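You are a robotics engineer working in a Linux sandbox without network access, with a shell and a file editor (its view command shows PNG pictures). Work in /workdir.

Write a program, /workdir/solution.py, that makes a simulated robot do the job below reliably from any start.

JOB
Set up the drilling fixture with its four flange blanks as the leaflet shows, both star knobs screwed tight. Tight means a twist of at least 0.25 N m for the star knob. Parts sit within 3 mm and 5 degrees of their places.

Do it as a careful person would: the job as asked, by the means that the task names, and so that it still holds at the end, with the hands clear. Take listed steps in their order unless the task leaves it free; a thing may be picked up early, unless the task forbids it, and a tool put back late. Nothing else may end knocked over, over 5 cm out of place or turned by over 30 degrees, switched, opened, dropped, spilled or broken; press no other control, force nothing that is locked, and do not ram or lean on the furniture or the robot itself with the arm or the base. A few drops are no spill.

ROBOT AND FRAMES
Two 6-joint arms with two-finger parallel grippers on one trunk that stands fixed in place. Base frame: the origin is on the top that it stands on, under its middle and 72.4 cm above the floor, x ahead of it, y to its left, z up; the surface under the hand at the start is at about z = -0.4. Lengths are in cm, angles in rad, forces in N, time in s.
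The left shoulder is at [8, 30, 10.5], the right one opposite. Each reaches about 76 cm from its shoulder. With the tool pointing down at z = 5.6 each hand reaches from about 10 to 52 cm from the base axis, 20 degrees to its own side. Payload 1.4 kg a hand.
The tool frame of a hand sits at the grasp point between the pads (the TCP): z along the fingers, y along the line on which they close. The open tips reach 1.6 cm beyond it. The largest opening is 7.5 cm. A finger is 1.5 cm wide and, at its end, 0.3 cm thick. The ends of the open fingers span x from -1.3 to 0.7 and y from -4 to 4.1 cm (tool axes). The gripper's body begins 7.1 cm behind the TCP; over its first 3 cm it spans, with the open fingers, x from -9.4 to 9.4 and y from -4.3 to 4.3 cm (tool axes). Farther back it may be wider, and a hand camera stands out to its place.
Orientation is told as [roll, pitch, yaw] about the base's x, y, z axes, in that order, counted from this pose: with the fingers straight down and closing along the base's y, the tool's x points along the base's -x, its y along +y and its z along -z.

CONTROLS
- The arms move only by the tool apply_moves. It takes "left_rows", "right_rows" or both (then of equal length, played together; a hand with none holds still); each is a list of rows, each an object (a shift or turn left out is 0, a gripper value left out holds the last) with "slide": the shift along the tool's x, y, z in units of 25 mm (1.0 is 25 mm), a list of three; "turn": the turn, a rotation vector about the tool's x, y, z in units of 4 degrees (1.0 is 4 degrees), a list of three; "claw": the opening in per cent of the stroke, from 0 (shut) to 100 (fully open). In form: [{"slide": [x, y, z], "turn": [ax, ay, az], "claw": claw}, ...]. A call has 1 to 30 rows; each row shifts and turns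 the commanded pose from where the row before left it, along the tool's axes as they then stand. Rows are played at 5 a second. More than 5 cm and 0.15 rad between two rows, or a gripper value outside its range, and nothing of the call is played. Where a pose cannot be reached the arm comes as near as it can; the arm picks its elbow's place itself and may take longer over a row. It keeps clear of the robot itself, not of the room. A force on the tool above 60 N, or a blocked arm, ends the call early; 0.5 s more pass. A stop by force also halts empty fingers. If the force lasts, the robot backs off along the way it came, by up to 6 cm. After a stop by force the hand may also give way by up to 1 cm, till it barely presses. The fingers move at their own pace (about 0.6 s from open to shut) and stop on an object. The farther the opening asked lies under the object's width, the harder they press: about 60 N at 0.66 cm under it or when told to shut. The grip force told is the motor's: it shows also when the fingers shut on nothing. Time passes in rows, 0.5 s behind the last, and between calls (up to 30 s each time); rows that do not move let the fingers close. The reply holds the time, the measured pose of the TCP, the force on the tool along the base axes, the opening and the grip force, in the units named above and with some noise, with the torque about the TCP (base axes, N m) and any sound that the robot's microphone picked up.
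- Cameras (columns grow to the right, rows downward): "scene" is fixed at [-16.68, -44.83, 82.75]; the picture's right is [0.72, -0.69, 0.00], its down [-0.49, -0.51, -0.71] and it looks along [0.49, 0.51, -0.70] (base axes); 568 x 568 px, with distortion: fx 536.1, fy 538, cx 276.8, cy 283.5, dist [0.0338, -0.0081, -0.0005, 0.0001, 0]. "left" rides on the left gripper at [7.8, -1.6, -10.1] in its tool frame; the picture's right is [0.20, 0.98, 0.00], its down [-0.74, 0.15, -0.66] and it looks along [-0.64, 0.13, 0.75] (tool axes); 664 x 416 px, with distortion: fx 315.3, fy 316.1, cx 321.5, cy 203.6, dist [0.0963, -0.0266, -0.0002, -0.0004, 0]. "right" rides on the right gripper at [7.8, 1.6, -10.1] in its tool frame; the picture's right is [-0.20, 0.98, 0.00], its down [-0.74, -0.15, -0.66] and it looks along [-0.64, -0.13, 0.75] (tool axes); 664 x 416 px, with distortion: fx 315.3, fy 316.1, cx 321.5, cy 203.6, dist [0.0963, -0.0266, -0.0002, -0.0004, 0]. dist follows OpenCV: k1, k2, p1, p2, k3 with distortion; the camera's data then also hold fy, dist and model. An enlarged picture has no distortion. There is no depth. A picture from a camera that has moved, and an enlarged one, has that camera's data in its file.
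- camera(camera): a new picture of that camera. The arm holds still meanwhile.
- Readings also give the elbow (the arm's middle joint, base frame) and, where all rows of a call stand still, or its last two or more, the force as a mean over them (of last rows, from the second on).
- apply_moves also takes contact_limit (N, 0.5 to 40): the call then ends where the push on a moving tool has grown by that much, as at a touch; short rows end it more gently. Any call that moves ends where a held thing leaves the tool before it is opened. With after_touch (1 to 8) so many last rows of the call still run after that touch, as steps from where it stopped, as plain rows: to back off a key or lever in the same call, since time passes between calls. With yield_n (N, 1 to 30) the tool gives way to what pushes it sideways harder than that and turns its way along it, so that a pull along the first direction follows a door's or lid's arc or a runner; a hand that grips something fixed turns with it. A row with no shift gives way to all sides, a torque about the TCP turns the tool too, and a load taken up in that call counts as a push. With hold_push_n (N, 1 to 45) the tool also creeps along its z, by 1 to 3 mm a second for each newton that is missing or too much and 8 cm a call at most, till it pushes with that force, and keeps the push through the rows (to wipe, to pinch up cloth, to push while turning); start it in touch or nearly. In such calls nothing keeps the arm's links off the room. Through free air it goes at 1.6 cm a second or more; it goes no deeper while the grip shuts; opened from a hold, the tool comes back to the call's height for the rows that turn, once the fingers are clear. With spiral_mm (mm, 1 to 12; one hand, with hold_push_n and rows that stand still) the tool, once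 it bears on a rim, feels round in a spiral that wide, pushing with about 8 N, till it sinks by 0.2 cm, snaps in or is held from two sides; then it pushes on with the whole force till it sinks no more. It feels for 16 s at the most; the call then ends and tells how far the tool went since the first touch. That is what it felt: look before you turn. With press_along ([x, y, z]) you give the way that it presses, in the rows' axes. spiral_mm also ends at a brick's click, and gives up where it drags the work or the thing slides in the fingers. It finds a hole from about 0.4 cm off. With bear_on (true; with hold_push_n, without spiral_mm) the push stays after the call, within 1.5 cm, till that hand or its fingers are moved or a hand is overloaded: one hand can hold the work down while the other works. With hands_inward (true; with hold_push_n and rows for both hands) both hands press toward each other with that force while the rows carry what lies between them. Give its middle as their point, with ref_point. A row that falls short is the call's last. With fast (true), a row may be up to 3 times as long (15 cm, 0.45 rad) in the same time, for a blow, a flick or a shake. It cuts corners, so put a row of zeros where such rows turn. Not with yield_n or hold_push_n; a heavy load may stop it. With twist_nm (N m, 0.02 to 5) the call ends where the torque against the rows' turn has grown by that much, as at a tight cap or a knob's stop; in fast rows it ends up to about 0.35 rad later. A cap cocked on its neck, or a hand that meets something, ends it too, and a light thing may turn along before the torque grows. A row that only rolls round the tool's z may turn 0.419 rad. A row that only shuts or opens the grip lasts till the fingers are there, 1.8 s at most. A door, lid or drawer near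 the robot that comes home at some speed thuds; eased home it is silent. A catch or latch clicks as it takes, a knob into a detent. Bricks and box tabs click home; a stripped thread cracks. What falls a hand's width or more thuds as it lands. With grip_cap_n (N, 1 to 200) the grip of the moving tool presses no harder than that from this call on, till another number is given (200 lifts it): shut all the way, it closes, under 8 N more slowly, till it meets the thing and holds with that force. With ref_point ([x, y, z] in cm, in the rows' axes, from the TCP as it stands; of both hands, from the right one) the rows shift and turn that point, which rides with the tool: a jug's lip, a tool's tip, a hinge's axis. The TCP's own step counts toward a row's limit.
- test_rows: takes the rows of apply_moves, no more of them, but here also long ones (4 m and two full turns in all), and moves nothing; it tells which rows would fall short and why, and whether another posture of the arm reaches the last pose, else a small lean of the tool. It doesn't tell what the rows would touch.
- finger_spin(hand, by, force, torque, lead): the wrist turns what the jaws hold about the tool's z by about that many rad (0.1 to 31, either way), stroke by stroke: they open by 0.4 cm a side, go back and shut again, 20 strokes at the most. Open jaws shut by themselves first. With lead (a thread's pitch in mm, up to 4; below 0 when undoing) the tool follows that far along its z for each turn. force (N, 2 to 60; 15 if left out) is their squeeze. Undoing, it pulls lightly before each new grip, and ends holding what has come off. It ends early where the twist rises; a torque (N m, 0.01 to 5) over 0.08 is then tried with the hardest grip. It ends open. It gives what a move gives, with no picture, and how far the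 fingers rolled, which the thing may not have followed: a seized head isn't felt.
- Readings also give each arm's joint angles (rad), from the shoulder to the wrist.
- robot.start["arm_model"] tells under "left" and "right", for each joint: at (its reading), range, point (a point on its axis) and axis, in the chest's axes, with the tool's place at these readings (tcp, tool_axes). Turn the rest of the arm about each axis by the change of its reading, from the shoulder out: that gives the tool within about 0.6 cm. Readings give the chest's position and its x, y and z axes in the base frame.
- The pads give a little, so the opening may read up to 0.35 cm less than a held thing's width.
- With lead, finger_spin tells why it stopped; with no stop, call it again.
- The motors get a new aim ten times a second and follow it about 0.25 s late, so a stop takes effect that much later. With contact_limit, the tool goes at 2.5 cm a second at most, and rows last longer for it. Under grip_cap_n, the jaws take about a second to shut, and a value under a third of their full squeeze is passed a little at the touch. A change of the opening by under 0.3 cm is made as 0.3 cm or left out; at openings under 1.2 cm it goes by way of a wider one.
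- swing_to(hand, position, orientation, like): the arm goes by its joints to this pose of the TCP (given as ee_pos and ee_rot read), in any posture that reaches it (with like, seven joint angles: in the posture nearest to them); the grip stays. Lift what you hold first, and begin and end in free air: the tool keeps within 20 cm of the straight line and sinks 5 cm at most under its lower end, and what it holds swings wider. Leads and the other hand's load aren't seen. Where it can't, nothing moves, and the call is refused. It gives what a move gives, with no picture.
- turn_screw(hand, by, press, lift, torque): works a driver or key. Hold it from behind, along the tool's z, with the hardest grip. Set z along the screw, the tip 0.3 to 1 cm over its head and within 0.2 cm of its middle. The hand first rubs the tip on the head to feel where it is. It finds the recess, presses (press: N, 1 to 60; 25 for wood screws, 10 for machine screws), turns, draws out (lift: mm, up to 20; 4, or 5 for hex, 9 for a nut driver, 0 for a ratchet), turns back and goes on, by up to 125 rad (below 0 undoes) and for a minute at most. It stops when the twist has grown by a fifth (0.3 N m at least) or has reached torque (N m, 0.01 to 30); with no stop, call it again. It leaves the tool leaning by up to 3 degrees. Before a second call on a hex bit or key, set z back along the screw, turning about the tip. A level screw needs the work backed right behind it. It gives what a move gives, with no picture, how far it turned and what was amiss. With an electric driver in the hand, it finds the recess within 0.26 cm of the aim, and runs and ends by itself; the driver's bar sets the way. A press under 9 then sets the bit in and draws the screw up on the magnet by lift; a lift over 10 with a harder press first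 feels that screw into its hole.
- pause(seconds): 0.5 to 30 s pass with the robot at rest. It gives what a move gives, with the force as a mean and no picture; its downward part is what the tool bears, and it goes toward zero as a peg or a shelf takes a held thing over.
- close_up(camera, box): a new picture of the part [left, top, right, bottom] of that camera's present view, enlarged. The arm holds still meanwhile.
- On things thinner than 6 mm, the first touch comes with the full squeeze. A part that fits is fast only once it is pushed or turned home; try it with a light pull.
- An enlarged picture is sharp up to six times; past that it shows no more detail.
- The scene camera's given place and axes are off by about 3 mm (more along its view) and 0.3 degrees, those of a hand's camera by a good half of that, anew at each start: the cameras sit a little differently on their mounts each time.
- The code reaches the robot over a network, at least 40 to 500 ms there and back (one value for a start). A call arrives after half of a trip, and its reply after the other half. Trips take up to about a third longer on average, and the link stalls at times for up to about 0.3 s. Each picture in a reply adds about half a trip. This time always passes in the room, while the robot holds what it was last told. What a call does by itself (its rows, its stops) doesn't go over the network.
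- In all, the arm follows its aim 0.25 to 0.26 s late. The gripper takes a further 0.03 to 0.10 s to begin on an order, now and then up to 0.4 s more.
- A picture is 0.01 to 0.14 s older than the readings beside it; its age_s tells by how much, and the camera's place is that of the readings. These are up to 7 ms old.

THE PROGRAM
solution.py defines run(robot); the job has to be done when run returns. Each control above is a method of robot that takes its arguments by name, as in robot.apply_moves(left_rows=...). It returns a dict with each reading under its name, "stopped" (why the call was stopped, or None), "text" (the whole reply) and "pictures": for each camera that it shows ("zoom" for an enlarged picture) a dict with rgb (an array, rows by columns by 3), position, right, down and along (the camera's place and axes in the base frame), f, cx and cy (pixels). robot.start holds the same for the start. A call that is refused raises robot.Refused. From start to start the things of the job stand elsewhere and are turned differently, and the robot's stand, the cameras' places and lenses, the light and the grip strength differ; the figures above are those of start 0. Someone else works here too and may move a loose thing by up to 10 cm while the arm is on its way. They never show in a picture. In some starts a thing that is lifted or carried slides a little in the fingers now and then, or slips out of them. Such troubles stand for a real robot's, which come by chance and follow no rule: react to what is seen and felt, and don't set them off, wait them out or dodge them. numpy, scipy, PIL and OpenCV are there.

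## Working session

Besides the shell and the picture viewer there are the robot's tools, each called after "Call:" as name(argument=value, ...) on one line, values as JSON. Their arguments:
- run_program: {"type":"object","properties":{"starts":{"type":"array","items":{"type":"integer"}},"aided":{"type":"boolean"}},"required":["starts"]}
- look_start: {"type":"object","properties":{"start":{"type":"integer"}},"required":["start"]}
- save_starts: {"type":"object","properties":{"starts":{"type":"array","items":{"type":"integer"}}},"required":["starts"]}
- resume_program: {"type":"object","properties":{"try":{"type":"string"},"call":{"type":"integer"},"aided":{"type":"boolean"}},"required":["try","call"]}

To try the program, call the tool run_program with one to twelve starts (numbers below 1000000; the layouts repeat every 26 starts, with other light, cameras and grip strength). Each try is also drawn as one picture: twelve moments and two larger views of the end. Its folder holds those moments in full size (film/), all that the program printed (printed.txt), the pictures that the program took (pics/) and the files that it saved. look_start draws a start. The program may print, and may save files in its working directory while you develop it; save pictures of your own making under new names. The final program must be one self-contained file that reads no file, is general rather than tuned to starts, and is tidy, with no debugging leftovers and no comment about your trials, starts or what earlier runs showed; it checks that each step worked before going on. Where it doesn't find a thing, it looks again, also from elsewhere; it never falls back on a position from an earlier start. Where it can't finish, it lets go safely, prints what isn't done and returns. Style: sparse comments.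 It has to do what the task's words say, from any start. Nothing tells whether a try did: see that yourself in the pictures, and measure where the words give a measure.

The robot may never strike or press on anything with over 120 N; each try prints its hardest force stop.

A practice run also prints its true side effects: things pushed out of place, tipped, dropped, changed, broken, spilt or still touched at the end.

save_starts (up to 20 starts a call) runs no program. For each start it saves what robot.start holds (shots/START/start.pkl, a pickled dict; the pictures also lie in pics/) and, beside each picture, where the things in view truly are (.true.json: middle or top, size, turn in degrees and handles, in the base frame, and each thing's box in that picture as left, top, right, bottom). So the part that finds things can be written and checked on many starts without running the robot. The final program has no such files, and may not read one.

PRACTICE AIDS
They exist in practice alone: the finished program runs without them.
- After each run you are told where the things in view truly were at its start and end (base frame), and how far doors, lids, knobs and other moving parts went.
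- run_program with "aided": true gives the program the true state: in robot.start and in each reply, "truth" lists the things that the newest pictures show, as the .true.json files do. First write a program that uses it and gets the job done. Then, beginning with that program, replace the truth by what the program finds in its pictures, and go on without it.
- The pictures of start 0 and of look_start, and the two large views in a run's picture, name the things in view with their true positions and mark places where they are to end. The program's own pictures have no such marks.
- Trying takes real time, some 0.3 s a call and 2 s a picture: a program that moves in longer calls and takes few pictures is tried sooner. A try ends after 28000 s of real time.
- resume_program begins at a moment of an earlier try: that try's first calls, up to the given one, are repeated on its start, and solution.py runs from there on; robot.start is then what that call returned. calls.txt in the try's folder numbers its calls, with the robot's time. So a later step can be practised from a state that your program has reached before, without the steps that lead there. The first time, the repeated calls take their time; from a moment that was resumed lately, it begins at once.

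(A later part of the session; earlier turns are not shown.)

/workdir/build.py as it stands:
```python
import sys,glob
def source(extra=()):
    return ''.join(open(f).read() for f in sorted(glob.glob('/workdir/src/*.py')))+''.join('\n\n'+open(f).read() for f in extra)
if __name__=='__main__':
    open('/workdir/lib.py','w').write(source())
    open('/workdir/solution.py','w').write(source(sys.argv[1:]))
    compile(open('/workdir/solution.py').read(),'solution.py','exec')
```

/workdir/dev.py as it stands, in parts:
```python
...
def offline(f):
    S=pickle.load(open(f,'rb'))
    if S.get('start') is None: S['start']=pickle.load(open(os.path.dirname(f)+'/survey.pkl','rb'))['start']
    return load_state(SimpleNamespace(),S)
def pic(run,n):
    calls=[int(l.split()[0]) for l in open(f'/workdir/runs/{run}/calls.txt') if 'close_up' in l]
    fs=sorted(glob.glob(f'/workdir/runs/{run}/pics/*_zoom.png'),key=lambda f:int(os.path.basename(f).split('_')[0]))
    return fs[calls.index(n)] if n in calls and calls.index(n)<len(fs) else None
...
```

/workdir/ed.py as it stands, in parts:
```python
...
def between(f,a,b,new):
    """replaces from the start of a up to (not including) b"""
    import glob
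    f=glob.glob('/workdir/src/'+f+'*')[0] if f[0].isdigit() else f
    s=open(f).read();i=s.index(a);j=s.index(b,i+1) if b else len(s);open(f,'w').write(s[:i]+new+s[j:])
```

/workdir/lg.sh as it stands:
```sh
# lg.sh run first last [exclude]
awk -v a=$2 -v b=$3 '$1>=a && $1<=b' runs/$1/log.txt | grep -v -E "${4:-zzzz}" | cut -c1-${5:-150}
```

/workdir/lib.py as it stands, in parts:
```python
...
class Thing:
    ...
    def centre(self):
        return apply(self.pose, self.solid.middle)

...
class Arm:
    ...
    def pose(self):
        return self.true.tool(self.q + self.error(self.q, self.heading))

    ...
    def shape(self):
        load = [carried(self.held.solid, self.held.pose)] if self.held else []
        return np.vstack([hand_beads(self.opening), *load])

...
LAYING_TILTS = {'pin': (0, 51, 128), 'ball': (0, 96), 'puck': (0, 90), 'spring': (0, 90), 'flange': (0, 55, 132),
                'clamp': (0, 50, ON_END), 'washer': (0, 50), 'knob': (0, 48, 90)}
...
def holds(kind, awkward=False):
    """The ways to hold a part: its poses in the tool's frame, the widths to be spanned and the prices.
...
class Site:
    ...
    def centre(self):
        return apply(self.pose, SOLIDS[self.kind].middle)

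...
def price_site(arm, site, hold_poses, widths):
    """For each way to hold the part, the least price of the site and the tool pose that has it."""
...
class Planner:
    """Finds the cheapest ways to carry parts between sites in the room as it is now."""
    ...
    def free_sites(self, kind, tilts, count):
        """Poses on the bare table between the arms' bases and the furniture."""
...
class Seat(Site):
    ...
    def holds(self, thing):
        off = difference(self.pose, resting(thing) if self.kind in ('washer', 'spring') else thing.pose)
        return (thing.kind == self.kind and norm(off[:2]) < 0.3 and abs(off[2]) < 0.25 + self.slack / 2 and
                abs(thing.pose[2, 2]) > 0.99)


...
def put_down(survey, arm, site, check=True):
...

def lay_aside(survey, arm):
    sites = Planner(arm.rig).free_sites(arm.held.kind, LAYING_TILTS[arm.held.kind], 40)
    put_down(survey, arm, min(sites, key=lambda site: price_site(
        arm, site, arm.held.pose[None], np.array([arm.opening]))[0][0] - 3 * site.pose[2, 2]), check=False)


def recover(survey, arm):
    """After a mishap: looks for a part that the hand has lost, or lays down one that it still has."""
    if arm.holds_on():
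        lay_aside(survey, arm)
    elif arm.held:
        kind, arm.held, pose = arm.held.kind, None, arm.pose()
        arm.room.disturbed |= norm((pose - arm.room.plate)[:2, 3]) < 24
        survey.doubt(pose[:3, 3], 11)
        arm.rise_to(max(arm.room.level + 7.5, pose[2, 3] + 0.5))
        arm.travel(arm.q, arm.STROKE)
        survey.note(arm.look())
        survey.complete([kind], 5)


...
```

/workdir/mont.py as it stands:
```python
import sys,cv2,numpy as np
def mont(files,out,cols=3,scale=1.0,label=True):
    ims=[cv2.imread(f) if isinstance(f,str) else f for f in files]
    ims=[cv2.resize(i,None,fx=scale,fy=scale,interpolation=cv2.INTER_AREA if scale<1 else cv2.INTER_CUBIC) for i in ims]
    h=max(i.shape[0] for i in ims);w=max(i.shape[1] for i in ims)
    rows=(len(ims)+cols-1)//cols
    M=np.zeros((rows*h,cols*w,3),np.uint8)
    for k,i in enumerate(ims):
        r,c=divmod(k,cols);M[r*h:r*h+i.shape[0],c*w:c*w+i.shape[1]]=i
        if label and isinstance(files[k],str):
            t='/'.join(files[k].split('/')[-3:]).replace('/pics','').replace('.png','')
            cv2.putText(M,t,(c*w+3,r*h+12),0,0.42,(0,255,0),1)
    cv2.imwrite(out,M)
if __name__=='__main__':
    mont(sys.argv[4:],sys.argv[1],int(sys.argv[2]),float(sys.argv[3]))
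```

```bash
cd /workdir && cat src/58_route.py src/60_arm.py
```

```text
class Router:
    """Finds a way by the joints that keeps clear of everything, by more the farther it is from its ends."""
    LEVERS = np.array([22, 22, 16, 10, 8, 6])

    def __init__(self, arm, goal, shape):
        self.arm, self.shape, self.blocks = arm, shape, arm.room.blocks()
        self.ends = np.array([arm.q, goal])
        self.tips = arm.true.tool(self.ends)[:, :3, 3]
        self.allowed = arm.clearance(self.ends, shape, self.blocks, arm.other.q) - 0.1
        self.is_free = functools.lru_cache(None)(self.check)

    def check(self, a, b, margin):
        joints = np.linspace(a, b, int(abs(np.subtract(a, b)) @ self.LEVERS) + 3)[1:]
        away = np.maximum(cdist(self.arm.true.tool(joints)[:, :3, 3], self.tips) - 2, 0)
        needed = np.minimum((self.allowed + 0.09 * margin * away).min(1), margin)
        return (self.arm.clearance(joints, self.shape, self.blocks, self.arm.other.q) >= needed).all()

    def passable(self, way, margin):
        return all(self.is_free(a, b, margin) for a, b in zip(way, way[1:]))

    def posture(self, q):
        low = np.maximum(self.arm.true.low + 0.03, [-9, -9, 0.55, -9, -9, -9])
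        return tuple(np.clip(q, low, self.arm.true.high - 0.03))

    def retreats(self, q):
        true = self.arm.true
        lifted, room = true.solve(shifted(true.tool(q), np.outer([2, 5, 8], EZ)))
        raised = [q + [0, -up, fold, 0, 0, 0] for up, fold in
                  ((0.06, 0), (0.12, 0), (0.25, 0), (0.4, 0), (0.1, -0.3), (0.45, 0.3), (0.8, 0.6))]
        tucked = [[q[0], -0.1, 1.4, 1.3, 0, q[5]], [q[0], *self.arm.FOLDED[1:]]]
        return [[tuple(q)]] + [[tuple(q), self.posture(r)] for r in [*lifted[room > 0.03], *raised, *tucked]]

    def price(self, way):
        """Short ways are best, and with a part in the hand low ones."""
        height = self.arm.true.tool(np.array(way))[:, 2, 3].max() if self.arm.held else 0
        return abs(np.diff(way, axis=0)).max(1).sum() + 0.08 * height

    def ways(self):
        """Ways to try and their margins: plain ones first, then those that two growing trees offer."""
        trees, rng = [self.retreats(q) for q in self.ends], self.arm.rig.random
        plain = sorted((a + b[::-1] for a, b in itertools.product(*trees)), key=self.price)
        yield from ((way, margin) for margin in (2.0, 1.2) for way in plain)
        trees = [[way for way in tree if self.passable(way, 1.0)] for tree in trees]

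        def closest(tree, q):
            return min(tree, key=lambda way: abs(np.subtract(way[-1], q)) @ self.LEVERS)

        for tree in trees * 300:
            aim = rng.uniform([min(self.ends[:, 0]) - 0.4, -0.6, 0.9, 0.2, -0.8, -1.9],
                              [max(self.ends[:, 0]) + 0.4, 0.9, 2.4, 1.5, 0.8, 1.9])
            aim[2] -= aim[1]
            if rng.random() < 0.4:
                aim[0] = tree[0][0][0] + rng.normal(0, 0.3)
            way = closest(tree, aim)
            node = self.posture(way[-1] + (aim - way[-1]) * rng.uniform(0.2, 0.9) ** 2)
            if self.is_free(way[-1], node, 1.0):
                tree.append(way + [node])
                yield closest(trees[0], node) + closest(trees[1], node)[::-1], 1.0
        yield from ((way, 0.5) for way in plain)

    def waypoints(self):
        for way, margin in self.ways():
            if self.passable(way, margin):
                path = [way[0]]
                for node, after in zip(way[1:], way[2:]):
                    if not self.is_free(path[-1], after, margin):
                        path.append(node)
                return np.array(path[1:] + [way[-1]])
        raise Trouble('no free way for the %s arm' % self.arm.name)


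def eased(rows):
    """Shares of a way that takes so many rows at full speed; a sudden start or stop would make the soft arm dip."""
    speeds = [0.25, 0.25]
    while sum(speeds) < rows:
        middle = len(speeds) // 2
        speeds.insert(middle, min(0.25 * (middle + 1), 1))
    return np.cumsum(speeds) / sum(speeds)


def fewest_joints(J, off, choices):
    """Joints move in jerks, so a small error is left to few of them, and to those with short levers."""
    for joints in choices:
        A = J[:, joints]
        x = np.linalg.solve(A.T @ A + np.eye(len(joints)) / 0.15 ** 2, A.T @ off)
        if norm(off - A @ x) < 0.8 and abs(x).max() < 0.06:
            break
    return np.eye(6)[:, joints] @ x


class Arm:
    """Joint angles are those that the robot reads; poses are the true ones."""
    STROKE, ELBOW_ROOM = 7.5, 3.5
    FRICTION = np.array([0.006, 0.004, 0.004, 0.012, 0.012, 0.011])
    LOAD_FRICTION = np.array([0, 0.0021, 0.0021, 0.005, 0.01, 0])
    STIFFNESS = np.array([8000, 8000, 8000, 1000, 1000, 1000])
    WORKING, FOLDED = np.array([[0, 0.5, 1.4, 1.2, 0, 0], [0, -0.5, 2.0, 1.45, 0, 0]])

    def __init__(self, rig, name):
        start = rig.robot.start
        self.rig, self.room, self.name, self.other = rig, rig.room, name, None
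        self.nominal = Kinematics(start['arm_model'][name], start['chest position'])
        self.side = np.sign(self.nominal.base[1])
        self.q, self.heading = self.nominal.from_reading(start[name + '_joint angles']), np.zeros(6)
        self.read(start)
        mount = inverse(self.nominal.tool(self.q)) @ camera_pose(start['pictures'][name])
        self.calibration = Calibration(self.nominal, mount)
        self.true = self.calibration.kinematics
        self.command, self.tracked = self.q, False
        self.lead = np.outer([-1, 1], np.ones(6))
        self.bias = np.zeros(6)
        self.held, self.parked, self.failures = None, False, []
        self.rest = self.resting_postures()[0]

    def read(self, reply):
        q = self.nominal.from_reading(reply[self.name + '_joint angles'])
        tool = self.nominal.tool(q)
        R = Rotation.from_euler('xyz', reply[self.name + '_ee_rot']).as_matrix() @ TOOL_DOWN
        off = np.r_[reply[self.name + '_ee_pos'] - tool[:3, 3], rotvec(R @ tool[:3, :3].T)]
        J = self.nominal.jacobian(q, tool[:3, 3])
        q = q + J.T @ np.linalg.solve(J @ J.T + np.diag([600] * 3 + [1] * 3), off)
        self.heading = np.clip(self.heading + (q - self.q) / 0.006, -1, 1)
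        self.q, self.opening = q, reply[self.name + '_opening']
        self.force, self.torque = reply[self.name + '_contact_force'], reply[self.name + '_torque']

    def error(self, q, heading=np.zeros(6)):
        return self.calibration.error(self.calibration.causes(q, heading)) + self.bias

    def pose(self):
        return self.true.tool(self.q + self.error(self.q, self.heading))

    def jacobian(self, point):
        return self.true.jacobian(self.q + self.error(self.q, self.heading), point)

    def solve(self, poses):
        """Rough joint angles for any array of poses, and their distance from the limits."""
        q, room = self.true.solve(poses)
        q = q - self.error(self.WORKING)
        bend = np.where(room < -0.15, room, q[..., 2] - Kinematics.FORE_BEND - 0.22)
        return q, np.minimum(np.minimum(q - self.true.low, self.true.high - q).min(-1), bend)

    def joints_for(self, pose):
        true = self.true.solve(pose)[0]
        q = true - self.error(self.q, self.heading)
        return true - self.error(q, np.clip(self.heading + (q - self.q) / 0.006, -1, 1))

    def holds_on(self):
        return self.held is not None and self.opening > 0.7 * self.held.width

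    def shape(self):
        load = [carried(self.held.solid, self.held.pose)] if self.held else []
        return np.vstack([hand_beads(self.opening), *load])

    def spheres(self, q):
        links = self.true.links(q + self.error(self.WORKING))
        return np.concatenate([placed(T, shape) for T, shape in zip(links, LINKS + [HAND_ROUGHLY])], -2)

    def body_clearance(self, joints, shape, blocks, other=None):
        """How far the links stay from the blocks, and links and hand from the rest of the robot."""
        upper, fore, wrist, tool = self.true.links(joints + self.error(self.WORKING))
        links = np.concatenate([placed(upper, LINKS[0][-1:]), placed(fore, LINKS[1]), placed(wrist, LINKS[2])], -2)
        neighbour = self.other.spheres(self.other.rest if other is None else other)
        neighbour[len(LINKS[0]) - 1, 3] += self.ELBOW_ROOM
        robot = np.vstack([self.room.pole(), neighbour])
        own = clearance(placed(inverse(upper) @ tool, shape), UPPER_ARM) + 1.0
        outer = gap_between(np.concatenate([links, placed(tool, shape)], -2), robot) - 0.3
        upper, _, _, tool = self.nominal.links(joints)
        as_read = np.minimum(clearance(placed(inverse(upper) @ tool, shape), UPPER_ARM),
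                             clearance(placed(tool, shape), ARM_BASES) - 0.8)
        return np.min([clearance(links, blocks), outer, own, as_read + 0.3], axis=0)

    def clearance(self, joints, shape, blocks, other=None):
        hand = placed(self.true.tool(joints + self.error(self.WORKING)), shape)
        return np.minimum(clearance(hand, blocks), self.body_clearance(joints, shape, blocks, other))

    def span(self, start, end):
        """How many rows of the greatest length lead from one posture to another."""
        tools = self.nominal.tool(np.linspace(start, end, 6))
        moves = np.array([difference(a, b) for a, b in zip(tools, tools[1:])])
        return 5 * max(norm(moves[:, :3], axis=1).max() / 4.6, norm(moves[:, 3:], axis=1).max() / 0.14)

    def rows_to(self, path):
        rows, last = [], self.command
        for q in path:
            between = np.linspace(last, q, int(self.span(last, q)) + 2)
            tools = self.nominal.tool(between)
            for a, b, end in zip(tools, tools[1:], between[1:]):
                d = difference(a, b)
                rows.append(({'slide': (d[:3] / 2.5).tolist(), 'turn': (d[3:] / DEG / 4).tolist()}, end))
            last = q
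        return rows

    def regain_track(self):
        """Rows are steps from the commanded pose, which a stop or a swerve can shift; this sets it anew."""
        q = np.clip(self.q + self.sag(self.q) - [0, 0.03, 0, 0, 0, 0], self.true.low + 0.02, self.true.high - 0.02)
        tool = self.nominal.tool(q)
        angles = Rotation.from_matrix(tool[:3, :3] @ TOOL_DOWN).as_euler('xyz')
        with contextlib.suppress(Trouble):
            if not self.rig.call('swing_to', hand=self.name, position=tool[:3, 3].tolist(), orientation=angles.tolist(),
                                 like=self.nominal.to_reading(q))['stopped']:
                self.command, self.tracked = q, True
                self.lead += np.clip(self.lead.mean(0), -0.3, 0.3) - self.lead.mean(0)

    def play(self, path, opening=None, still=3, **options):
        """Commands the joints through the path; returns why the robot stopped early, if it did."""
        rows = self.rows_to([*path] + [path[-1]] * still)
        if opening is not None:
            rows[0][0]['claw'] = float(np.clip(100 * opening / self.STROKE, 0, 100))
        for first in range(0, len(rows), 30):
            batch, ends = zip(*rows[first:first + 30])
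            reply = self.rig.call('apply_moves', **{self.name + '_rows': list(batch)}, **options)
            if reply['stopped']:
                return reply['stopped']
            if 'out of reach' not in reply['text']:
                self.command = ends[-1]
        return None

    def friction(self, q):
        """How far the joints trail their commands."""
        return self.FRICTION + self.LOAD_FRICTION * abs(self.nominal.weight_torques(q))

    def sag(self, q):
        """How far the joints give under the held part."""
        if not self.held:
            return np.zeros(6)
        levers = self.nominal.jacobian(q, apply(self.nominal.tool(q), self.held.centre()))[2]
        return WEIGHTS[self.held.kind] * levers / self.STIFFNESS

    def led(self, path):
        """The commands that draw the joints along the path against their friction and load."""
        way = np.clip(np.diff(np.vstack([self.q, path]), axis=0) / 0.001, -1, 1)
        leads = (self.lead.mean(0) + way * (self.lead[1] - self.lead[0]) / 2) * [self.friction(q) for q in path]
        return np.clip(path + leads + [self.sag(q) for q in path], self.true.low + 0.002, self.true.high - 0.002)

    def move(self, path, opening=None):
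        """Takes the joints through free air, and learns from where they stop how far to lead them."""
        start, last = self.q, np.diff(np.vstack([self.q, path]), axis=0)[-1]
        stopped = self.play(self.led(np.array(path)), opening)
        off = difference(*self.nominal.tool([self.q, path[-1]]))
        if stopped or norm(off[:3]) > 2.5 or norm(off[3:]) > 0.1 or abs(self.q - path[-1]).max() > 0.2:
            self.tracked = False
            raise Trouble('the %s arm fell short (%s)' % (self.name, stopped or 'out of reach'))
        misses = np.clip((path[-1] - self.q) / self.friction(self.q), -0.6, 0.6)
        for j in np.flatnonzero(abs(last) > 0.001):
            self.lead[int(last[j] > 0), j] += misses[j] * (0.35 if abs(self.q[j] - start[j]) > 0.0015 else 0.7)
        self.lead = np.clip(self.lead, [[-2.4], [0.1]], [[-0.1], [2.4]])

    def line(self, poses, step):
        path = []
        for a, b in zip([self.pose(), *poses], poses):
            d = difference(a, b)
            count = int(max(norm(d[:3]) / step, norm(d[3:]) / 0.12)) + 1
            path += [self.joints_for(blend(a, b, (k + 1) / count)) for k in range(count)]

    def glide(self, poses, step=1.0, free=True):
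        """Takes the hand along straight lines through the poses."""
        path = self.line(poses, step)
        if free:
            self.move(path)
        elif stopped := self.play(self.led(path)):
            raise Trouble('the %s hand was held up (%s)' % (self.name, stopped))

    def rise_to(self, height):
        self.glide([shifted(self.pose(), max(height - self.pose()[2, 3], 0) * EZ)], free=False)

    def settle(self, pose, allowed):
        """Takes the hand to a pose, and trims it until it is about that near or rests on something just short of it."""
        gaps, lead = [0], self.lead.copy()
        self.glide([pose], 0.4)
        for attempt in range(9):
            now, scale = self.pose(), np.repeat([allowed, 0.04], 3) * (1 + (attempt / 5) ** 2)
            off = np.r_[pose[:3, 3] - now[:3, 3], rotvec(pose[:3, :3] @ now[:3, :3].T)] / scale
            if norm(off) < 1.2:
                return
            gaps.append(norm(pose[:3, 3] - now[:3, 3]))
            if min(gaps[-2:]) > 1.0 or attempt > 3 and np.ptp(gaps[-5:]) < 0.25 * gaps[-1]:
                break
            self.move([self.q + fewest_joints(self.jacobian(now[:3, 3]) / scale[:, None], off, (
                [3], [4], [3, 4], [1], [1, 3], [1, 4], [1, 3, 4], [0, 1, 3, 4, 5], range(6)))])
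        self.lead = lead
        if norm(difference(self.pose(), pose)[:3]) > 0.55:
            raise Trouble('the %s hand does not get there' % self.name)

    def grip(self, opening, **options):
        self.play(self.led([self.q]), opening, **options)

    def travel(self, goal, opening=None):
        self.parked = False
        if not self.tracked:
            self.regain_track()
        shape = self.shape() if opening is None else np.vstack([self.shape(), hand_beads(opening)])
        path = [self.q, *Router(self, goal, shape).waypoints()]
        self.bias = np.zeros(6)
        for start, end in zip(path, path[1:]):
            rows = self.span(start, end) / (0.7 if self.held else 0.9)
            stops = np.linspace(start, end, int(rows / 22) + 2)
            for a, b in zip(stops, stops[1:]):
                self.move(a + np.outer(eased(rows / (len(stops) - 1)), b - a), opening)
                opening = None

    def resting_postures(self):
        """Postures out of the way and clear of the wall, those that hide the least of the table first."""
        spots = np.array([(x, y, 0) for x in range(8, 60, 4) for y in range(-62, 63, 4)], float)
        weights = np.exp(-((spots[:, 0] - 35) / 22) ** 2 - (spots[:, 1] / 45) ** 2)
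        eye = self.rig.scene.pose[:3, 3]

        def cost(q):
            spheres = self.spheres(q)
            offsets = spheres[:, :3] - eye
            hidden = (norm(offsets, axis=1) ** 2 - (unit(spots - eye) @ offsets.T) ** 2 < spheres[:, 3] ** 2).any(1)
            return weights @ hidden + 3 * abs(q[0]) - 10 * clearance(spheres, self.room.walls())

        bends = [self.FOLDED[1:4], (-0.3, 1.85, 1.3), (0.3, 1.25, 1.3)]
        postures = [np.array([self.side * yaw, *bend, 0, 0]) for yaw in (0.9, 1.3, 1.7, 2.1)
                    for bend in (bends if self.room.walls() or yaw > 2 else bends[:1])]
        return sorted(postures, key=cost)

    def turn_folded(self, yaw):
        """Turns the arm on its base while it is folded, which keeps it off a wall that is not yet known."""
        if abs(yaw - self.q[0]) > 0.2:
            for angle in (self.q[0], yaw):
                self.travel(np.r_[angle, self.FOLDED[1:]])

    def park(self):
        if not self.calibration.sightings:
            self.turn_folded(self.rest[0])
        self.travel(self.rest)
        self.parked = True

    def viewpoints(self, point, near, far, count=300):
        """Postures from which the hand camera looks down at the point."""
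        rng = self.rig.random
        bearing = np.arctan2(*(point - self.true.base)[1::-1])
        pitch, swing, roll = rng.uniform([-0.75, -0.5, -1.9], [0.45, 0.5, 1.9], (count, 3)).T
        R = about(2, bearing) @ about(1, pitch) @ about(0, swing) @ about(2, roll) @ TOOL_DOWN
        mount = self.calibration.mount
        sight = mount[:3, :3] @ unit([0, -0.33, 1])
        aims = mount[:3, 3] + rng.uniform(near, far, (count, 1)) * sight
        joints, room = self.solve(frame(point - (R @ aims[..., None])[..., 0], R))
        joints = joints[(room > 0.06) & ((R @ sight)[:, 2] < -0.62)]
        return joints[self.clearance(joints, self.shape(), self.room.blocks() + [slab(400, 400, -9, 4.5)]) > 2]

    def masked(self, view, before=None):
        for piece in finger_pieces(self.opening):
            view.hide(apply(view.pose @ inverse(self.calibration.mount), piece))
        self.rig.mask_robot(view, [self.other], before)
        return view

    def outlook(self, q):
        """What the hand camera would have in view in a posture."""
        view = blank_view(self.rig.robot.start['pictures'][self.name])
        view.pose = self.true.tool(q + self.error(q)) @ self.calibration.mount
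        return self.masked(view)

    def look(self, point=None, radius=0):
        """A picture of all that the hand camera sees, or of the surroundings of a point."""
        return self.masked(self.rig.picture(self.name, self.pose() @ self.calibration.mount, point, radius), point)

    def calibrate_mount(self, views):
        lines = [(np.array(line) + [0, self.opening / 2, 0]) * [1, side, 1]
                 for line in FINGER_RIDGES for side in (1, -1)]
        ridges, mount = Ridges(lines, 0.2), self.calibration.given_mount
        views = [View(view.rgb, view.f, view.centre, mount) for view in views]
        fit = fit_edges(lambda x: [(view, nudged(mount, x), ridges, np.eye(4), ()) for view in views],
                        Calibration.SIGMA[Calibration.MOUNT], 6)
        if fit.score > 0.5:
            self.calibration.add_mount(fit)

    def sight_plate(self, view, learn=True, extra=()):
        """Corrects the view and the calibration by the plate that it shows."""
        room, held = self.room, [Thing(self.held.kind, self.pose() @ self.held.pose)] if self.held else []
        marks = [Thing(t.kind, t.pose, LANDMARKS[t.kind]) for t in room.fitted if t.kind in LANDMARKS]
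        covers = [t for t in room.fitted if t.kind not in LANDMARKS and t not in extra] + [*held, *extra]
        sigma = 5 * np.sqrt(np.diag(self.calibration.doubt(self.q)))
        fit = locate_camera(view, fixture(room.plate) + marks, covers, sigma)
        if fit.merit < 0.48 or fit.count < 25:
            return None
        view.pose = fit.camera
        if learn:
            self.calibration.add(self.q, self.heading, view.pose, fit.spread)
            self.bias = np.zeros(6)
        camera, scatter = self.pose() @ self.calibration.mount, 4 * Calibration.SCATTER
        step = scatter @ np.linalg.solve(scatter + fit.spread / 4, difference(camera, view.pose))
        self.bias = self.bias + np.linalg.solve(self.jacobian(camera[:3, 3]), np.kron(np.eye(2), camera[:3, :3]) @ step)
        return fit

    def calibrate(self):
        views = []
        choices = list(self.viewpoints(self.room.plate[:3, 3], 22, 44, 600)[:120])
        for _ in range(12):
            if len(views) == 6 or not choices:
                break
            gains = [np.linalg.slogdet(self.calibration.doubt(q))[1] - 0.5 * abs(q - self.q).max() for q in choices]
            with contextlib.suppress(Trouble):
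                self.travel(choices.pop(int(np.argmax(gains))), self.STROKE)
                view = self.look()
                if self.sight_plate(view):
                    views.append(view)
        if len(views) < 3:
            raise Trouble('the %s hand camera cannot make out the plate' % self.name)
        self.calibrate_mount(views[:3])
        return views


class Rig:
    def __init__(self, robot):
        self.robot, self.room, self.random = robot, Room(), np.random.default_rng(0)
        self.scene = blank_view(robot.start['pictures']['scene'])
        self.arms = [Arm(self, 'left'), Arm(self, 'right')]
        self.arms[0].other, self.arms[1].other = self.arms[::-1]

    def call(self, control, **arguments):
        try:
            reply = getattr(self.robot, control)(**arguments)
        except self.robot.Refused as refusal:
            raise Trouble('%s was refused: %s' % (control, refusal))
        for arm in self.arms:
            if arm.name + '_ee_pos' in reply:
                arm.read(reply)
            if reply.get('stopped') or arm.name + ' hand out of reach' in reply.get('text', ''):
                arm.command, arm.tracked = arm.q, False
        return reply

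    def picture(self, camera, pose, point=None, radius=0):
        whole = self.robot.start['pictures'][camera]
        size = np.array(whole['rgb'].shape[1::-1], float)
        box = np.r_[0, 0, size]
        if point is not None:
            local = apply(inverse(pose), point)
            half = np.minimum(max(whole['f'] * radius / max(local[2], 1), size[0] / 12), size / 2)
            middle = np.clip([whole['cx'], whole['cy']] + whole['f'] * local[:2] / max(local[2], 1), half, size - half)
            box = np.r_[np.ceil(middle - half), np.floor(middle + half)]
        zoom = self.call('close_up', camera=camera, box=box.tolist())['pictures']['zoom']
        return View(zoom['rgb'], zoom['f'], (zoom['cx'], zoom['cy']), pose)

    def mask_robot(self, view, arms, before=None):
        """Blanks out the robot, or as much of it as is nearer than a point."""
        spheres = np.vstack([self.room.pole()] + [arm.spheres(arm.q) for arm in arms])
        if before is not None:
            spheres = spheres[(spheres[:, :3] - before) @ (before - view.pose[:3, 3]) < 0]
        for centre, radius in zip(spheres[:, :3], spheres[:, 3] + 0.7):
            view.hide(centre + circle(radius, 0, 9)[0] @ turn_onto(EZ, unit(centre - view.pose[:3, 3])).T)

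    def overlook(self, point=None, radius=0):
        view = self.picture('scene', self.scene.pose, point, radius)
        self.mask_robot(view, self.arms)
        return view

    def use(self, arm):
        if not arm.other.parked:
            arm.other.park()
```

```bash
cd /workdir && ./lg.sh 056_start333 744 830 "plate 0|DONE (pin|flange)" 170 | head -50; ls runs/056_start333 | head -30; ls runs/056_start333/ov | awk -F_ '$1>=748 && $1<=775' | head -30; cat ov.py
```

```text
746 1296s   DONE clamp 0.69 0.66 -0.2 -1.1 0.3 -1.7 -0.2 0. ;
746 1296s PICK clamp left 47.1 -17.4 0.1; lean -150 w 2.6 price 136.5 -> 21.4 -17.2 4.3;
748 1305s   travel right lag -3. -15. -32. 17. 8. 9.;
751 1316s   travel left lag 1. 53. -39. 6. -1. 0.;
752 1316s   spot clamp 0.75 0.96 moved -0.08 0.19 -0.15; tilt 180 low -0.16
754 1318s   spot clamp 0.74 0.96 moved -0.03 -0.03 0.15; tilt 180 low -0.00
759 1327s   settle -0.6 3.4 -2.1 0.2 0.1 -0.4;
762 1330s   held 0.68 0.62 change 1.2 2.2 8.1 11.5 16.1 -8.2; vs plan 4.2 2.2 10.2; open 2.55
762 1330s PRINT Trying again: the clamp cannot be set down as it is held
762 1330s PRINT Trying again: the clamp cannot be set down as it is held
764 1341s   travel left lag 14. -6. 10. 13. -62. 8.;
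769 1351s   spot clamp 0.67 1.00 moved -0.03 -0.19 -0.25; tilt 90 low 0.10
769 1351s PICK clamp right 21.7 13.2 5.2; lean -45 w 2.6 price 11.6 -> -7. 0. 3.6;
770 1356s   travel left lag 1. 23. -18. -24. 14. -10.;
773 1366s   travel right lag -0. 17. -5. 1. 1. 2.;
774 1366s   spot clamp 0.79 0.46 moved 0.07 0.08 -0.04; tilt 91 low 0.06
777 1373s   settle 0.4 -1.1 -0.8 -0.2 0.2 -0.3;
780 1378s   held 0.61 0.49 change -0.5 -0.5 0.1 0.9 1.2 0.9; vs plan -0.5 -0.5 1.3; open 2.58
783 1389s   travel right lag 2. 4. -15. -8. -38. 1.;
784 1389s   held 0.73 0.50 change 0.1 0.1 -0.1 -0.4 -0.3 -0.4; vs plan -0.4 -0.4 1.1; open 2.58
789 1392s   held 0.75 0.50 change 0.1 0.1 -0.2 0. -0.2 -0. ; vs plan -0.3 -0.3 1. ; open 2.58
794 1399s   lowered 1.16 -0. 0.3 -0.1 0.7 0.1 -0.3; F [0.4, 1.0, 0.0]
795 1401s   lowered 0.91 0.1 0.8 6.9 1.5 -0.3 -0.3; F [-1.6, -3.4, -1.6]
799 1406s   held 0.75 0.45 change 0.1 0. -0.4 0.3 -1.1 0.1; vs plan -0.3 -0.3 0.5; open 2.58
799 1406s   SEATED clamp -0.3 -0.7 -0.5 -0.4 -0.6 -0.2; F [1.5, 7.1, -1.2]
803 1411s   DONE clamp 0.78 0.87 0.1 0.6 0.4 0.5 0.4 0.2;
803 1411s PICK washer left 26.4 3.1 -0.5; lean 15 w 2.5 price 3.1 -> 7. 0. 4.9;
805 1423s   travel right lag -4. -19. 9. -7. 8. -18.;
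807 1431s   travel left lag 6. 25. -4. -4. -10. 1.;
808 1431s   spot washer 0.69 1.00 moved -0.07 -0.03 0.1 ; tilt 4 low 0.07
810 1434s   spot washer 0.70 1.00 moved -0.04 0.02 0.03; tilt 3 low 0.11
811 1436s   settle 1. -0. 0.9 -0.1 0. 0. ;
814 1439s   held 0.63 0.68 change -1. 0.1 0.4 0.2 0.5 -0.1; vs plan -1.9 0.1 -0.1; open 2.37
816 1444s   travel left lag 9. 29. -31. 18. -10. -16.;
817 1444s   held 0.69 0.68 change -0.4 0.1 0.5 -0.2 -0.1 0.2; vs plan -2.2 0.1 0.4; open 2.37
822 1448s   held 0.64 0.68 change -0.2 0. 0.2 0. -0.2 -0. ; vs plan -2.4 0.2 0.6; open 2.37
829 1456s   lowered 0.96 -0.2 -0. 4.7 -1.1 -0.2 -0. ; F [-1.2, 0.9, 1.6]
calls.txt
end.jpg
film
film.png
fits.pkl
leaf.jpg
log.txt
moves.pkl
ov
pics
printed.txt
s101.pkl
s128.pkl
s158.pkl
s189.pkl
s220.pkl
s248.pkl
s279.pkl
s339.pkl
s378.pkl
s411.pkl
s439.pkl
s470.pkl
s498.pkl
s546.pkl
s626.pkl
s630.pkl
s647.pkl
s649.pkl
s693.pkl
0752_spot.jpg
0754_spot.jpg
0762_held.jpg
0769_spot.jpg
0774_spot.jpg
# ov.py dir first last [pattern]: montage of the overlays
import sys,glob,cv2,os
from mont import mont
F=[f for f in sorted(glob.glob(f'runs/{sys.argv[1]}/ov/*{sys.argv[4] if len(sys.argv)>4 else ""}.jpg')) if int(sys.argv[2])<=int(os.path.basename(f)[:4])<=int(sys.argv[3])]
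I=[cv2.imread(f) for f in F];I=[cv2.resize(i,None,fx=240/i.shape[0],fy=240/i.shape[0],interpolation=cv2.INTER_AREA) for i in I]
import numpy as np
rows=[[]]
for i in I:
    if sum(j.shape[1] for j in rows[-1])+i.shape[1]>1700: rows.append([])
    rows[-1].append(i)
W=max(sum(j.shape[1] for j in r) for r in rows)
cv2.imwrite('/tmp/a.png',np.vstack([np.hstack(r+[np.zeros((240,W-sum(j.shape[1] for j in r),3),np.uint8)]) for r in rows]))
```

```bash
cd /workdir && python ov.py 056_start333 748 775 && sed -n 750,764p runs/056_start333/calls.txt | cut -c1-200
```

```text
750 1314.4 s apply_moves
751 1316.3 s apply_moves
752 1316.4 s close_up
753 1318.5 s apply_moves
754 1318.7 s close_up
755 1320.8 s apply_moves
756 1322.3 s apply_moves
757 1323.8 s apply_moves
758 1325.2 s apply_moves
759 1326.7 s apply_moves
760 1328.2 s apply_moves
761 1330.1 s apply_moves
762 1330.2 s close_up
763 1336.2 s apply_moves
764 1340.7 s apply_moves
```

View /tmp/a.png

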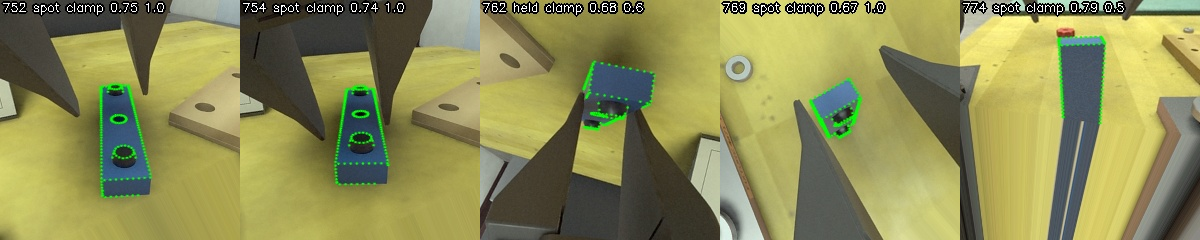

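View /workdir/runs/056_start333/film.png

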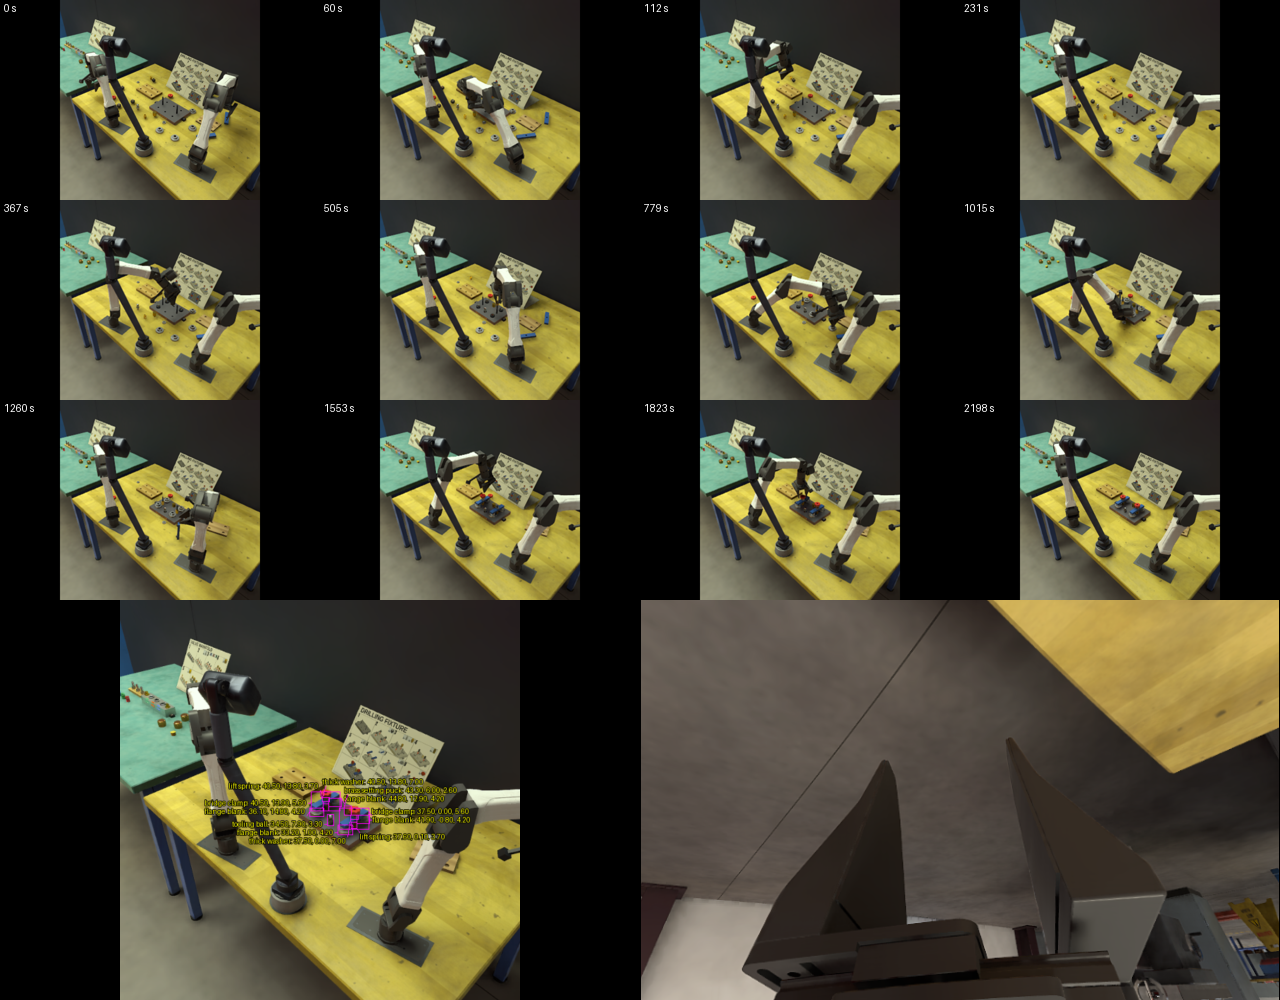

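```bash
cd /workdir && ls runs/056_start333/film; cat t_seq.py; grep -n "def pic" -A12 dev.py; grep close_up runs/056_start333/calls.txt | awk '$1>=495 && $1<=725 {printf "%s(%s) ", $1, $2}'
```

```text
00_0s.png
01_60s.png
02_112s.png
03_231s.png
04_367s.png
05_505s.png
06_779s.png
07_1015s.png
08_1260s.png
09_1553s.png
10_1823s.png
11_2198s.png
# t_seq.py run first last [step] [wide]: montage of the program's pictures
import sys,glob,os,cv2,json,numpy as np
d='runs/'+sys.argv[1];a,b=int(sys.argv[2]),int(sys.argv[3]);step=int(sys.argv[4]) if len(sys.argv)>4 else 1
wide=len(sys.argv)>5
fs=sorted(glob.glob(d+'/pics/*_zoom.png'),key=lambda f:int(os.path.basename(f).split('_')[0]))
fs=[f for f in fs if a<=int(os.path.basename(f).split('_')[0])<=b]
I=[]
for f in fs:
    im=cv2.imread(f)
    if wide and im.shape[1]<1.5*im.shape[0]: continue
    im=(255*(im/255.)**.75).astype(np.uint8);im=cv2.resize(im,(int(im.shape[1]*200/im.shape[0]),200),interpolation=cv2.INTER_AREA)
    cv2.putText(im,os.path.basename(f).split('_')[0],(4,14),0,.5,(0,255,0),1);I.append(im)
I=I[::step];rows=[[]]
for i in I:
    if sum(j.shape[1] for j in rows[-1])+i.shape[1]>1620: rows.append([])
    rows[-1].append(i)
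W=max(sum(j.shape[1] for j in r) for r in rows)
cv2.imwrite(os.environ.get('O','/tmp/a.png'),np.vstack([np.hstack(r+[np.zeros((200,W-sum(j.shape[1] for j in r),3),np.uint8)]) for r in rows]))
40:def pic(run,n):
41-    calls=[int(l.split()[0]) for l in open(f'/workdir/runs/{run}/calls.txt') if 'close_up' in l]
42-    fs=sorted(glob.glob(f'/workdir/runs/{run}/pics/*_zoom.png'),key=lambda f:int(os.path.basename(f).split('_')[0]))
43-    return fs[calls.index(n)] if n in calls and calls.index(n)<len(fs) else None
44-def at(run,n):
45-    """state at close_up call n: rig, survey, arm that moved last, its view"""
46-    ks=sorted(int(os.path.basename(f)[1:-4]) for f in glob.glob(f'/workdir/runs/{run}/s[0-9]*.pkl'));k=max([x for x in ks if x<n] or ks[:1])
47-    S=pickle.load(open(f'/workdir/runs/{run}/s{k}.pkl','rb'));S['start']=pickle.load(open(f'/workdir/runs/{run}/survey.pkl','rb'))['start'];rig,s=load_state(SimpleNamespace(),S)
48-    for m in pickle.load(open(f'/workdir/runs/{run}/moves.pkl','rb')):
49-        if m['n']<n: a=rig.arms[m['arm']=='right'];a.heading=np.clip(a.heading+(m['q1']-m['q0'])/.006,-1,1);a.q=m['q1'];a.opening=m.get('open',4.5);a.bias=0*a.bias
50-    f=pic(run,n)
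51-    if not f: return rig,s,a,None
52-    v=loadview(f);v.pose=a.pose()@a.calibration.mount
497(858.4) 498(858.9) 501(864.7) 503(866.9) 507(872.6) 510(879.5) 516(889.2) 517(889.6) 518(889.9) 520(894.8) 521(895.2) 523(898.8) 524(899.2) 526(903.6) 527(903.9) 528(904.9) 529(905.2) 531(910.9) 532(911.2) 534(914.7) 535(915.0) 537(918.2) 538(918.6) 541(923.8) 542(924.2) 545(929.6) 546(930.0) 550(962.2) 556(971.2) 560(983.9) 561(984.2) 564(986.9) 565(987.3) 567(989.0) 572(997.2) 573(997.5) 575(999.3) 577(1001.2) 579(1003.0) 584(1011.2) 585(1011.6) 587(1013.4) 589(1015.2) 594(1023.5) 595(1023.9) 597(1025.7) 599(1027.5) 604(1036.0) 605(1036.4) 607(1038.2) 609(1040.0) 614(1048.5) 615(1048.9) 617(1050.6) 621(1057.8) 622(1058.2) 625(1061.9) 626(1062.2) 630(1077.8) 633(1085.7) 638(1093.5) 646(1115.7) 647(1117.0) 649(1124.7) 652(1134.9) 654(1137.2) 659(1144.2) 662(1150.9) 668(1160.4) 669(1160.8) 670(1161.1) 672(1166.1) 673(1166.5) 677(1173.8) 678(1174.2) 681(1179.5) 682(1179.9) 685(1185.3) 686(1185.7) 688(1189.2) 689(1189.5) 692(1194.9) 693(1195.3) 696(1201.6) 700(1214.2) 702(1216.5) 709(1226.4) 712(1234.2) 717(1244.1) 723(1262.2) 725(1265.7) 
```

```bash
cd /workdir && cat > t_q.py <<'E'
from dev import *
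import sys
run=sys.argv[1];I=[]
for n in map(int,sys.argv[2:]):
    im=cv2.imread(pic(run,n));im=(255*(im/255.)**.75).astype(np.uint8);im=cv2.resize(im,(int(im.shape[1]*250/im.shape[0]),250),interpolation=cv2.INTER_AREA)
    cv2.putText(im,str(n),(4,14),0,.5,(0,255,0),1);I.append(im)
rows=[[]]
for i in I:
    if sum(j.shape[1] for j in rows[-1])+i.shape[1]>1620: rows.append([])
    rows[-1].append(i)
W=max(sum(j.shape[1] for j in r) for r in rows)
cv2.imwrite('/tmp/a.png',np.vstack([np.hstack(r+[np.zeros((250,W-sum(j.shape[1] for j in r),3),np.uint8)]) for r in rows]))
E
python t_q.py 056_start333 501 503 507 528 529 652 654 659 672 677 681 685 688 692 696
```

```text
(no output)
```

View /tmp/a.png

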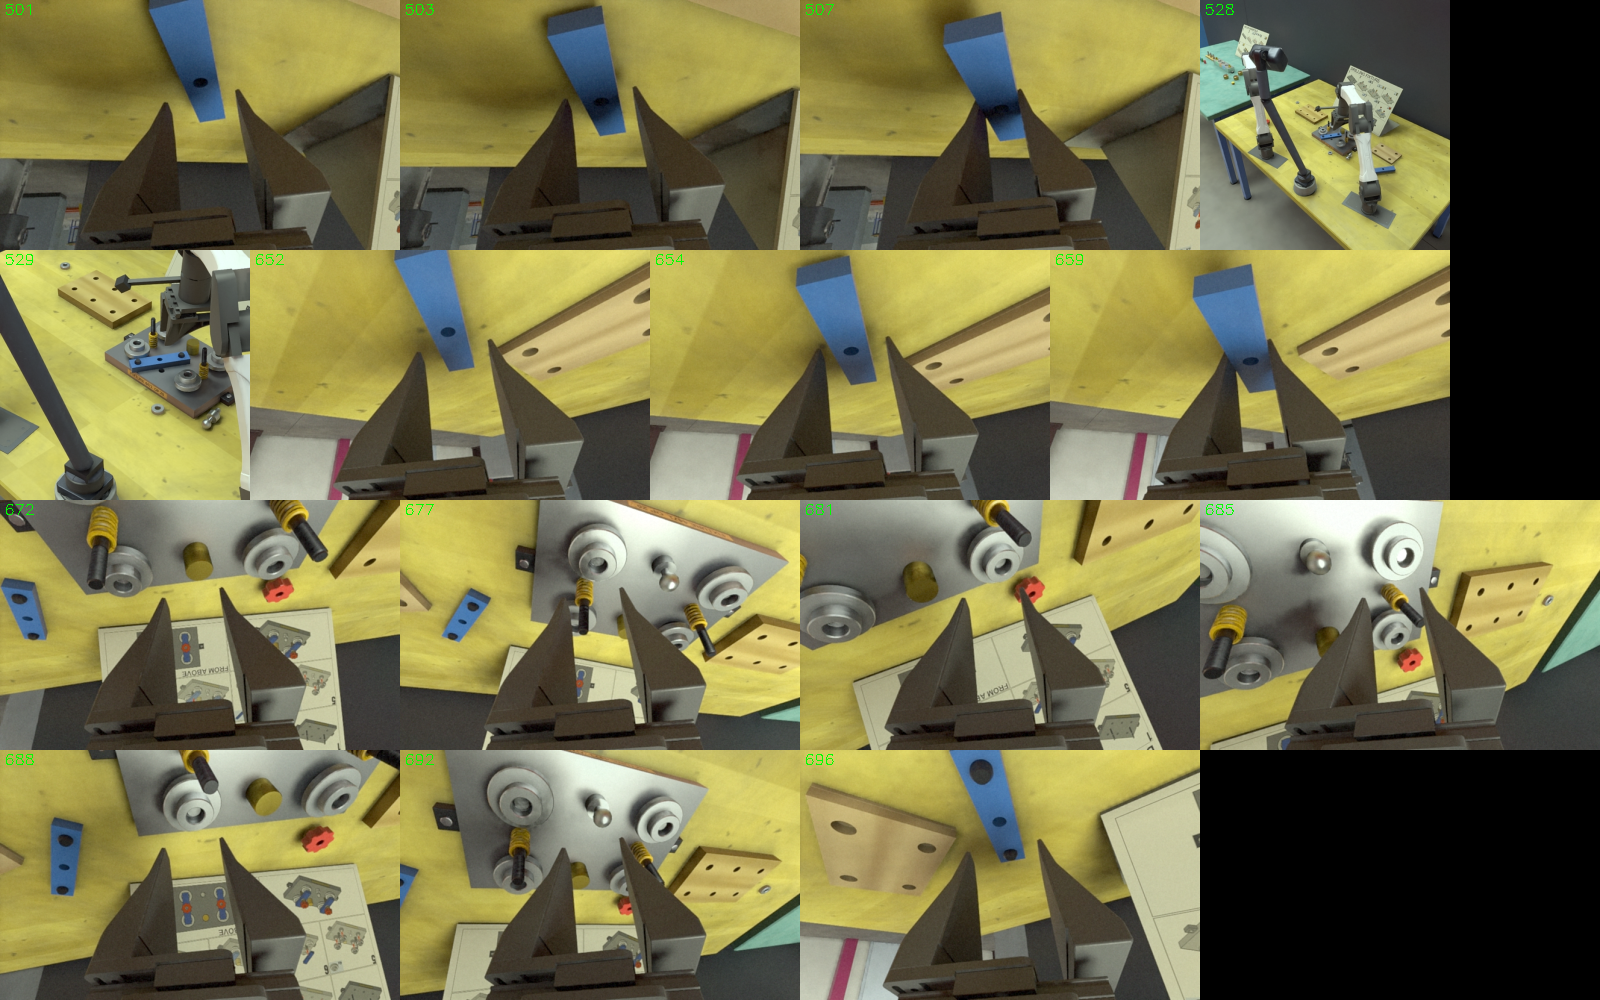

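```bash
cd /workdir && cat ed.py && grep -n "def tilted" -B3 -A8 src/*.py && grep -n "def offline" -A8 dev.py
```

```text
def sub(f,a,b,n=1):
    import glob
    f=glob.glob('/workdir/src/'+f+'*')[0] if f[0].isdigit() else f
    s=open(f).read();assert a in s,(f,a);open(f,'w').write(s.replace(a,b,n))
def between(f,a,b,new):
    """replaces from the start of a up to (not including) b"""
    import glob
    f=glob.glob('/workdir/src/'+f+'*')[0] if f[0].isdigit() else f
    s=open(f).read();i=s.index(a);j=s.index(b,i+1) if b else len(s);open(f,'w').write(s[:i]+new+s[j:])
src/70_spot.py-8-ON_END, DIRECTIONS = 89, 12
src/70_spot.py-9-
src/70_spot.py-10-
src/70_spot.py:11:def tilted(kind, tilt):
src/70_spot.py-12-    return about(1 if (kind, tilt) == ('clamp', ON_END) else 0, tilt * DEG)
src/70_spot.py-13-
src/70_spot.py-14-
src/70_spot.py-15-def coarse_scale(kind):
src/70_spot.py-16-    return 5 if kind == 'clamp' else 9
src/70_spot.py-17-
src/70_spot.py-18-
src/70_spot.py-19-@functools.lru_cache(None)
36:def offline(f):
37-    S=pickle.load(open(f,'rb'))
38-    if S.get('start') is None: S['start']=pickle.load(open(os.path.dirname(f)+'/survey.pkl','rb'))['start']
39-    return load_state(SimpleNamespace(),S)
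40-def pic(run,n):
41-    calls=[int(l.split()[0]) for l in open(f'/workdir/runs/{run}/calls.txt') if 'close_up' in l]
42-    fs=sorted(glob.glob(f'/workdir/runs/{run}/pics/*_zoom.png'),key=lambda f:int(os.path.basename(f).split('_')[0]))
43-    return fs[calls.index(n)] if n in calls and calls.index(n)<len(fs) else None
44-def at(run,n):
```

```bash
cd /workdir && python - <<'E'
from ed import *
between('90','def lay_aside','def recover','''def lay_aside(survey, arm):
    """Lays the held part on the bare table; one that sits askew in the hand may have to tip over there."""
    kind = arm.held.kind

    def price(site):
        return price_site(arm, site, arm.held.pose[None], np.array([arm.opening]))[0][0] - 3 * site.pose[2, 2]

    steady, any_way = (min(Planner(arm.rig).free_sites(kind, tilts, 40), key=price)
                       for tilts in (LAYING_TILTS[kind], range(0, 181, 20)))
    put_down(survey, arm, steady if price(steady) < price(any_way) + 60 else any_way, check=False)


''')
E
python build.py && cat > t_r2.py <<'E'
from dev import *
import time
rig,s=offline('runs/056_start334/state.pkl');a=rig.arms[1]
P,W,C=holds('knob');k=int(np.argmin([abs(l+135) for l in np.arange(-172.5,181,7.5)]))
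for kind,ks in (('knob',[k,0,10]),('clamp',[0,12,20,30]),('pin',[0,20]),('flange',[14,20])):
  P,W,C=holds(kind)
  for k in ks:
    a.held=Thing(kind,P[k]);a.opening=W[k];t=time.time()
    def price(site): return price_site(a, site, a.held.pose[None], np.array([a.opening]))[0][0] - 3 * site.pose[2, 2]
    r=[min(Planner(rig).free_sites(kind,tilts,40),key=price) for tilts in (LAYING_TILTS[kind], range(0, 181, 20))]
    print(kind,k,[(round(price(x),1),round(np.degrees(np.arccos(x.pose[2,2]))),x.centre().round(0)) for x in r],round(time.time()-t,1))
E
python t_r2.py
```

```text
knob 5 [(np.float64(27.0), 90, array([12., 10.,  2.])), (np.float64(1.1), 100, array([14., -7.,  2.]))] 0.2
knob 0 [(np.float64(9997.0), 0, array([20., -2.,  1.])), (np.float64(2.8), 160, array([13., -5.,  2.]))] 0.2
knob 10 [(np.float64(0.0), 90, array([14., -3.,  2.])), (np.float64(-0.3), 80, array([20.,  6.,  2.]))] 0.2
clamp 0 [(np.float64(-0.0), 89, array([16.,  6.,  6.])), (np.float64(9999.5), 80, array([19.,  4.,  1.]))] 0.1
clamp 12 [(np.float64(-3.0), 0, array([16.,  4.,  1.])), (np.float64(-2.9), 0, array([19.,  3.,  1.]))] 0.2
clamp 20 [(np.float64(-3.0), 0, array([20., 10.,  1.])), (np.float64(-2.9), 0, array([14.,  7.,  1.]))] 0.2
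clamp 30 [(np.float64(12.7), 50, array([15.,  9.,  1.])), (np.float64(0.1), 80, array([15.,  8.,  1.]))] 0.1
pin 0 [(np.float64(35.9), 128, array([16., 12.,  2.])), (np.float64(2.9), 160, array([24., -2.,  2.]))] 0.3
pin 20 [(np.float64(-2.9), 0, array([ 18., -13.,   2.])), (np.float64(-2.9), 0, array([ 15., -14.,   2.]))] 0.5
flange 14 [(np.float64(3.1), 132, array([19., -1.,  2.])), (np.float64(2.5), 140, array([14., -0.,  2.]))] 0.3
flange 20 [(np.float64(2.0), 132, array([15., 10.,  2.])), (np.float64(0.7), 100, array([22., -3.,  2.]))] 0.2
```

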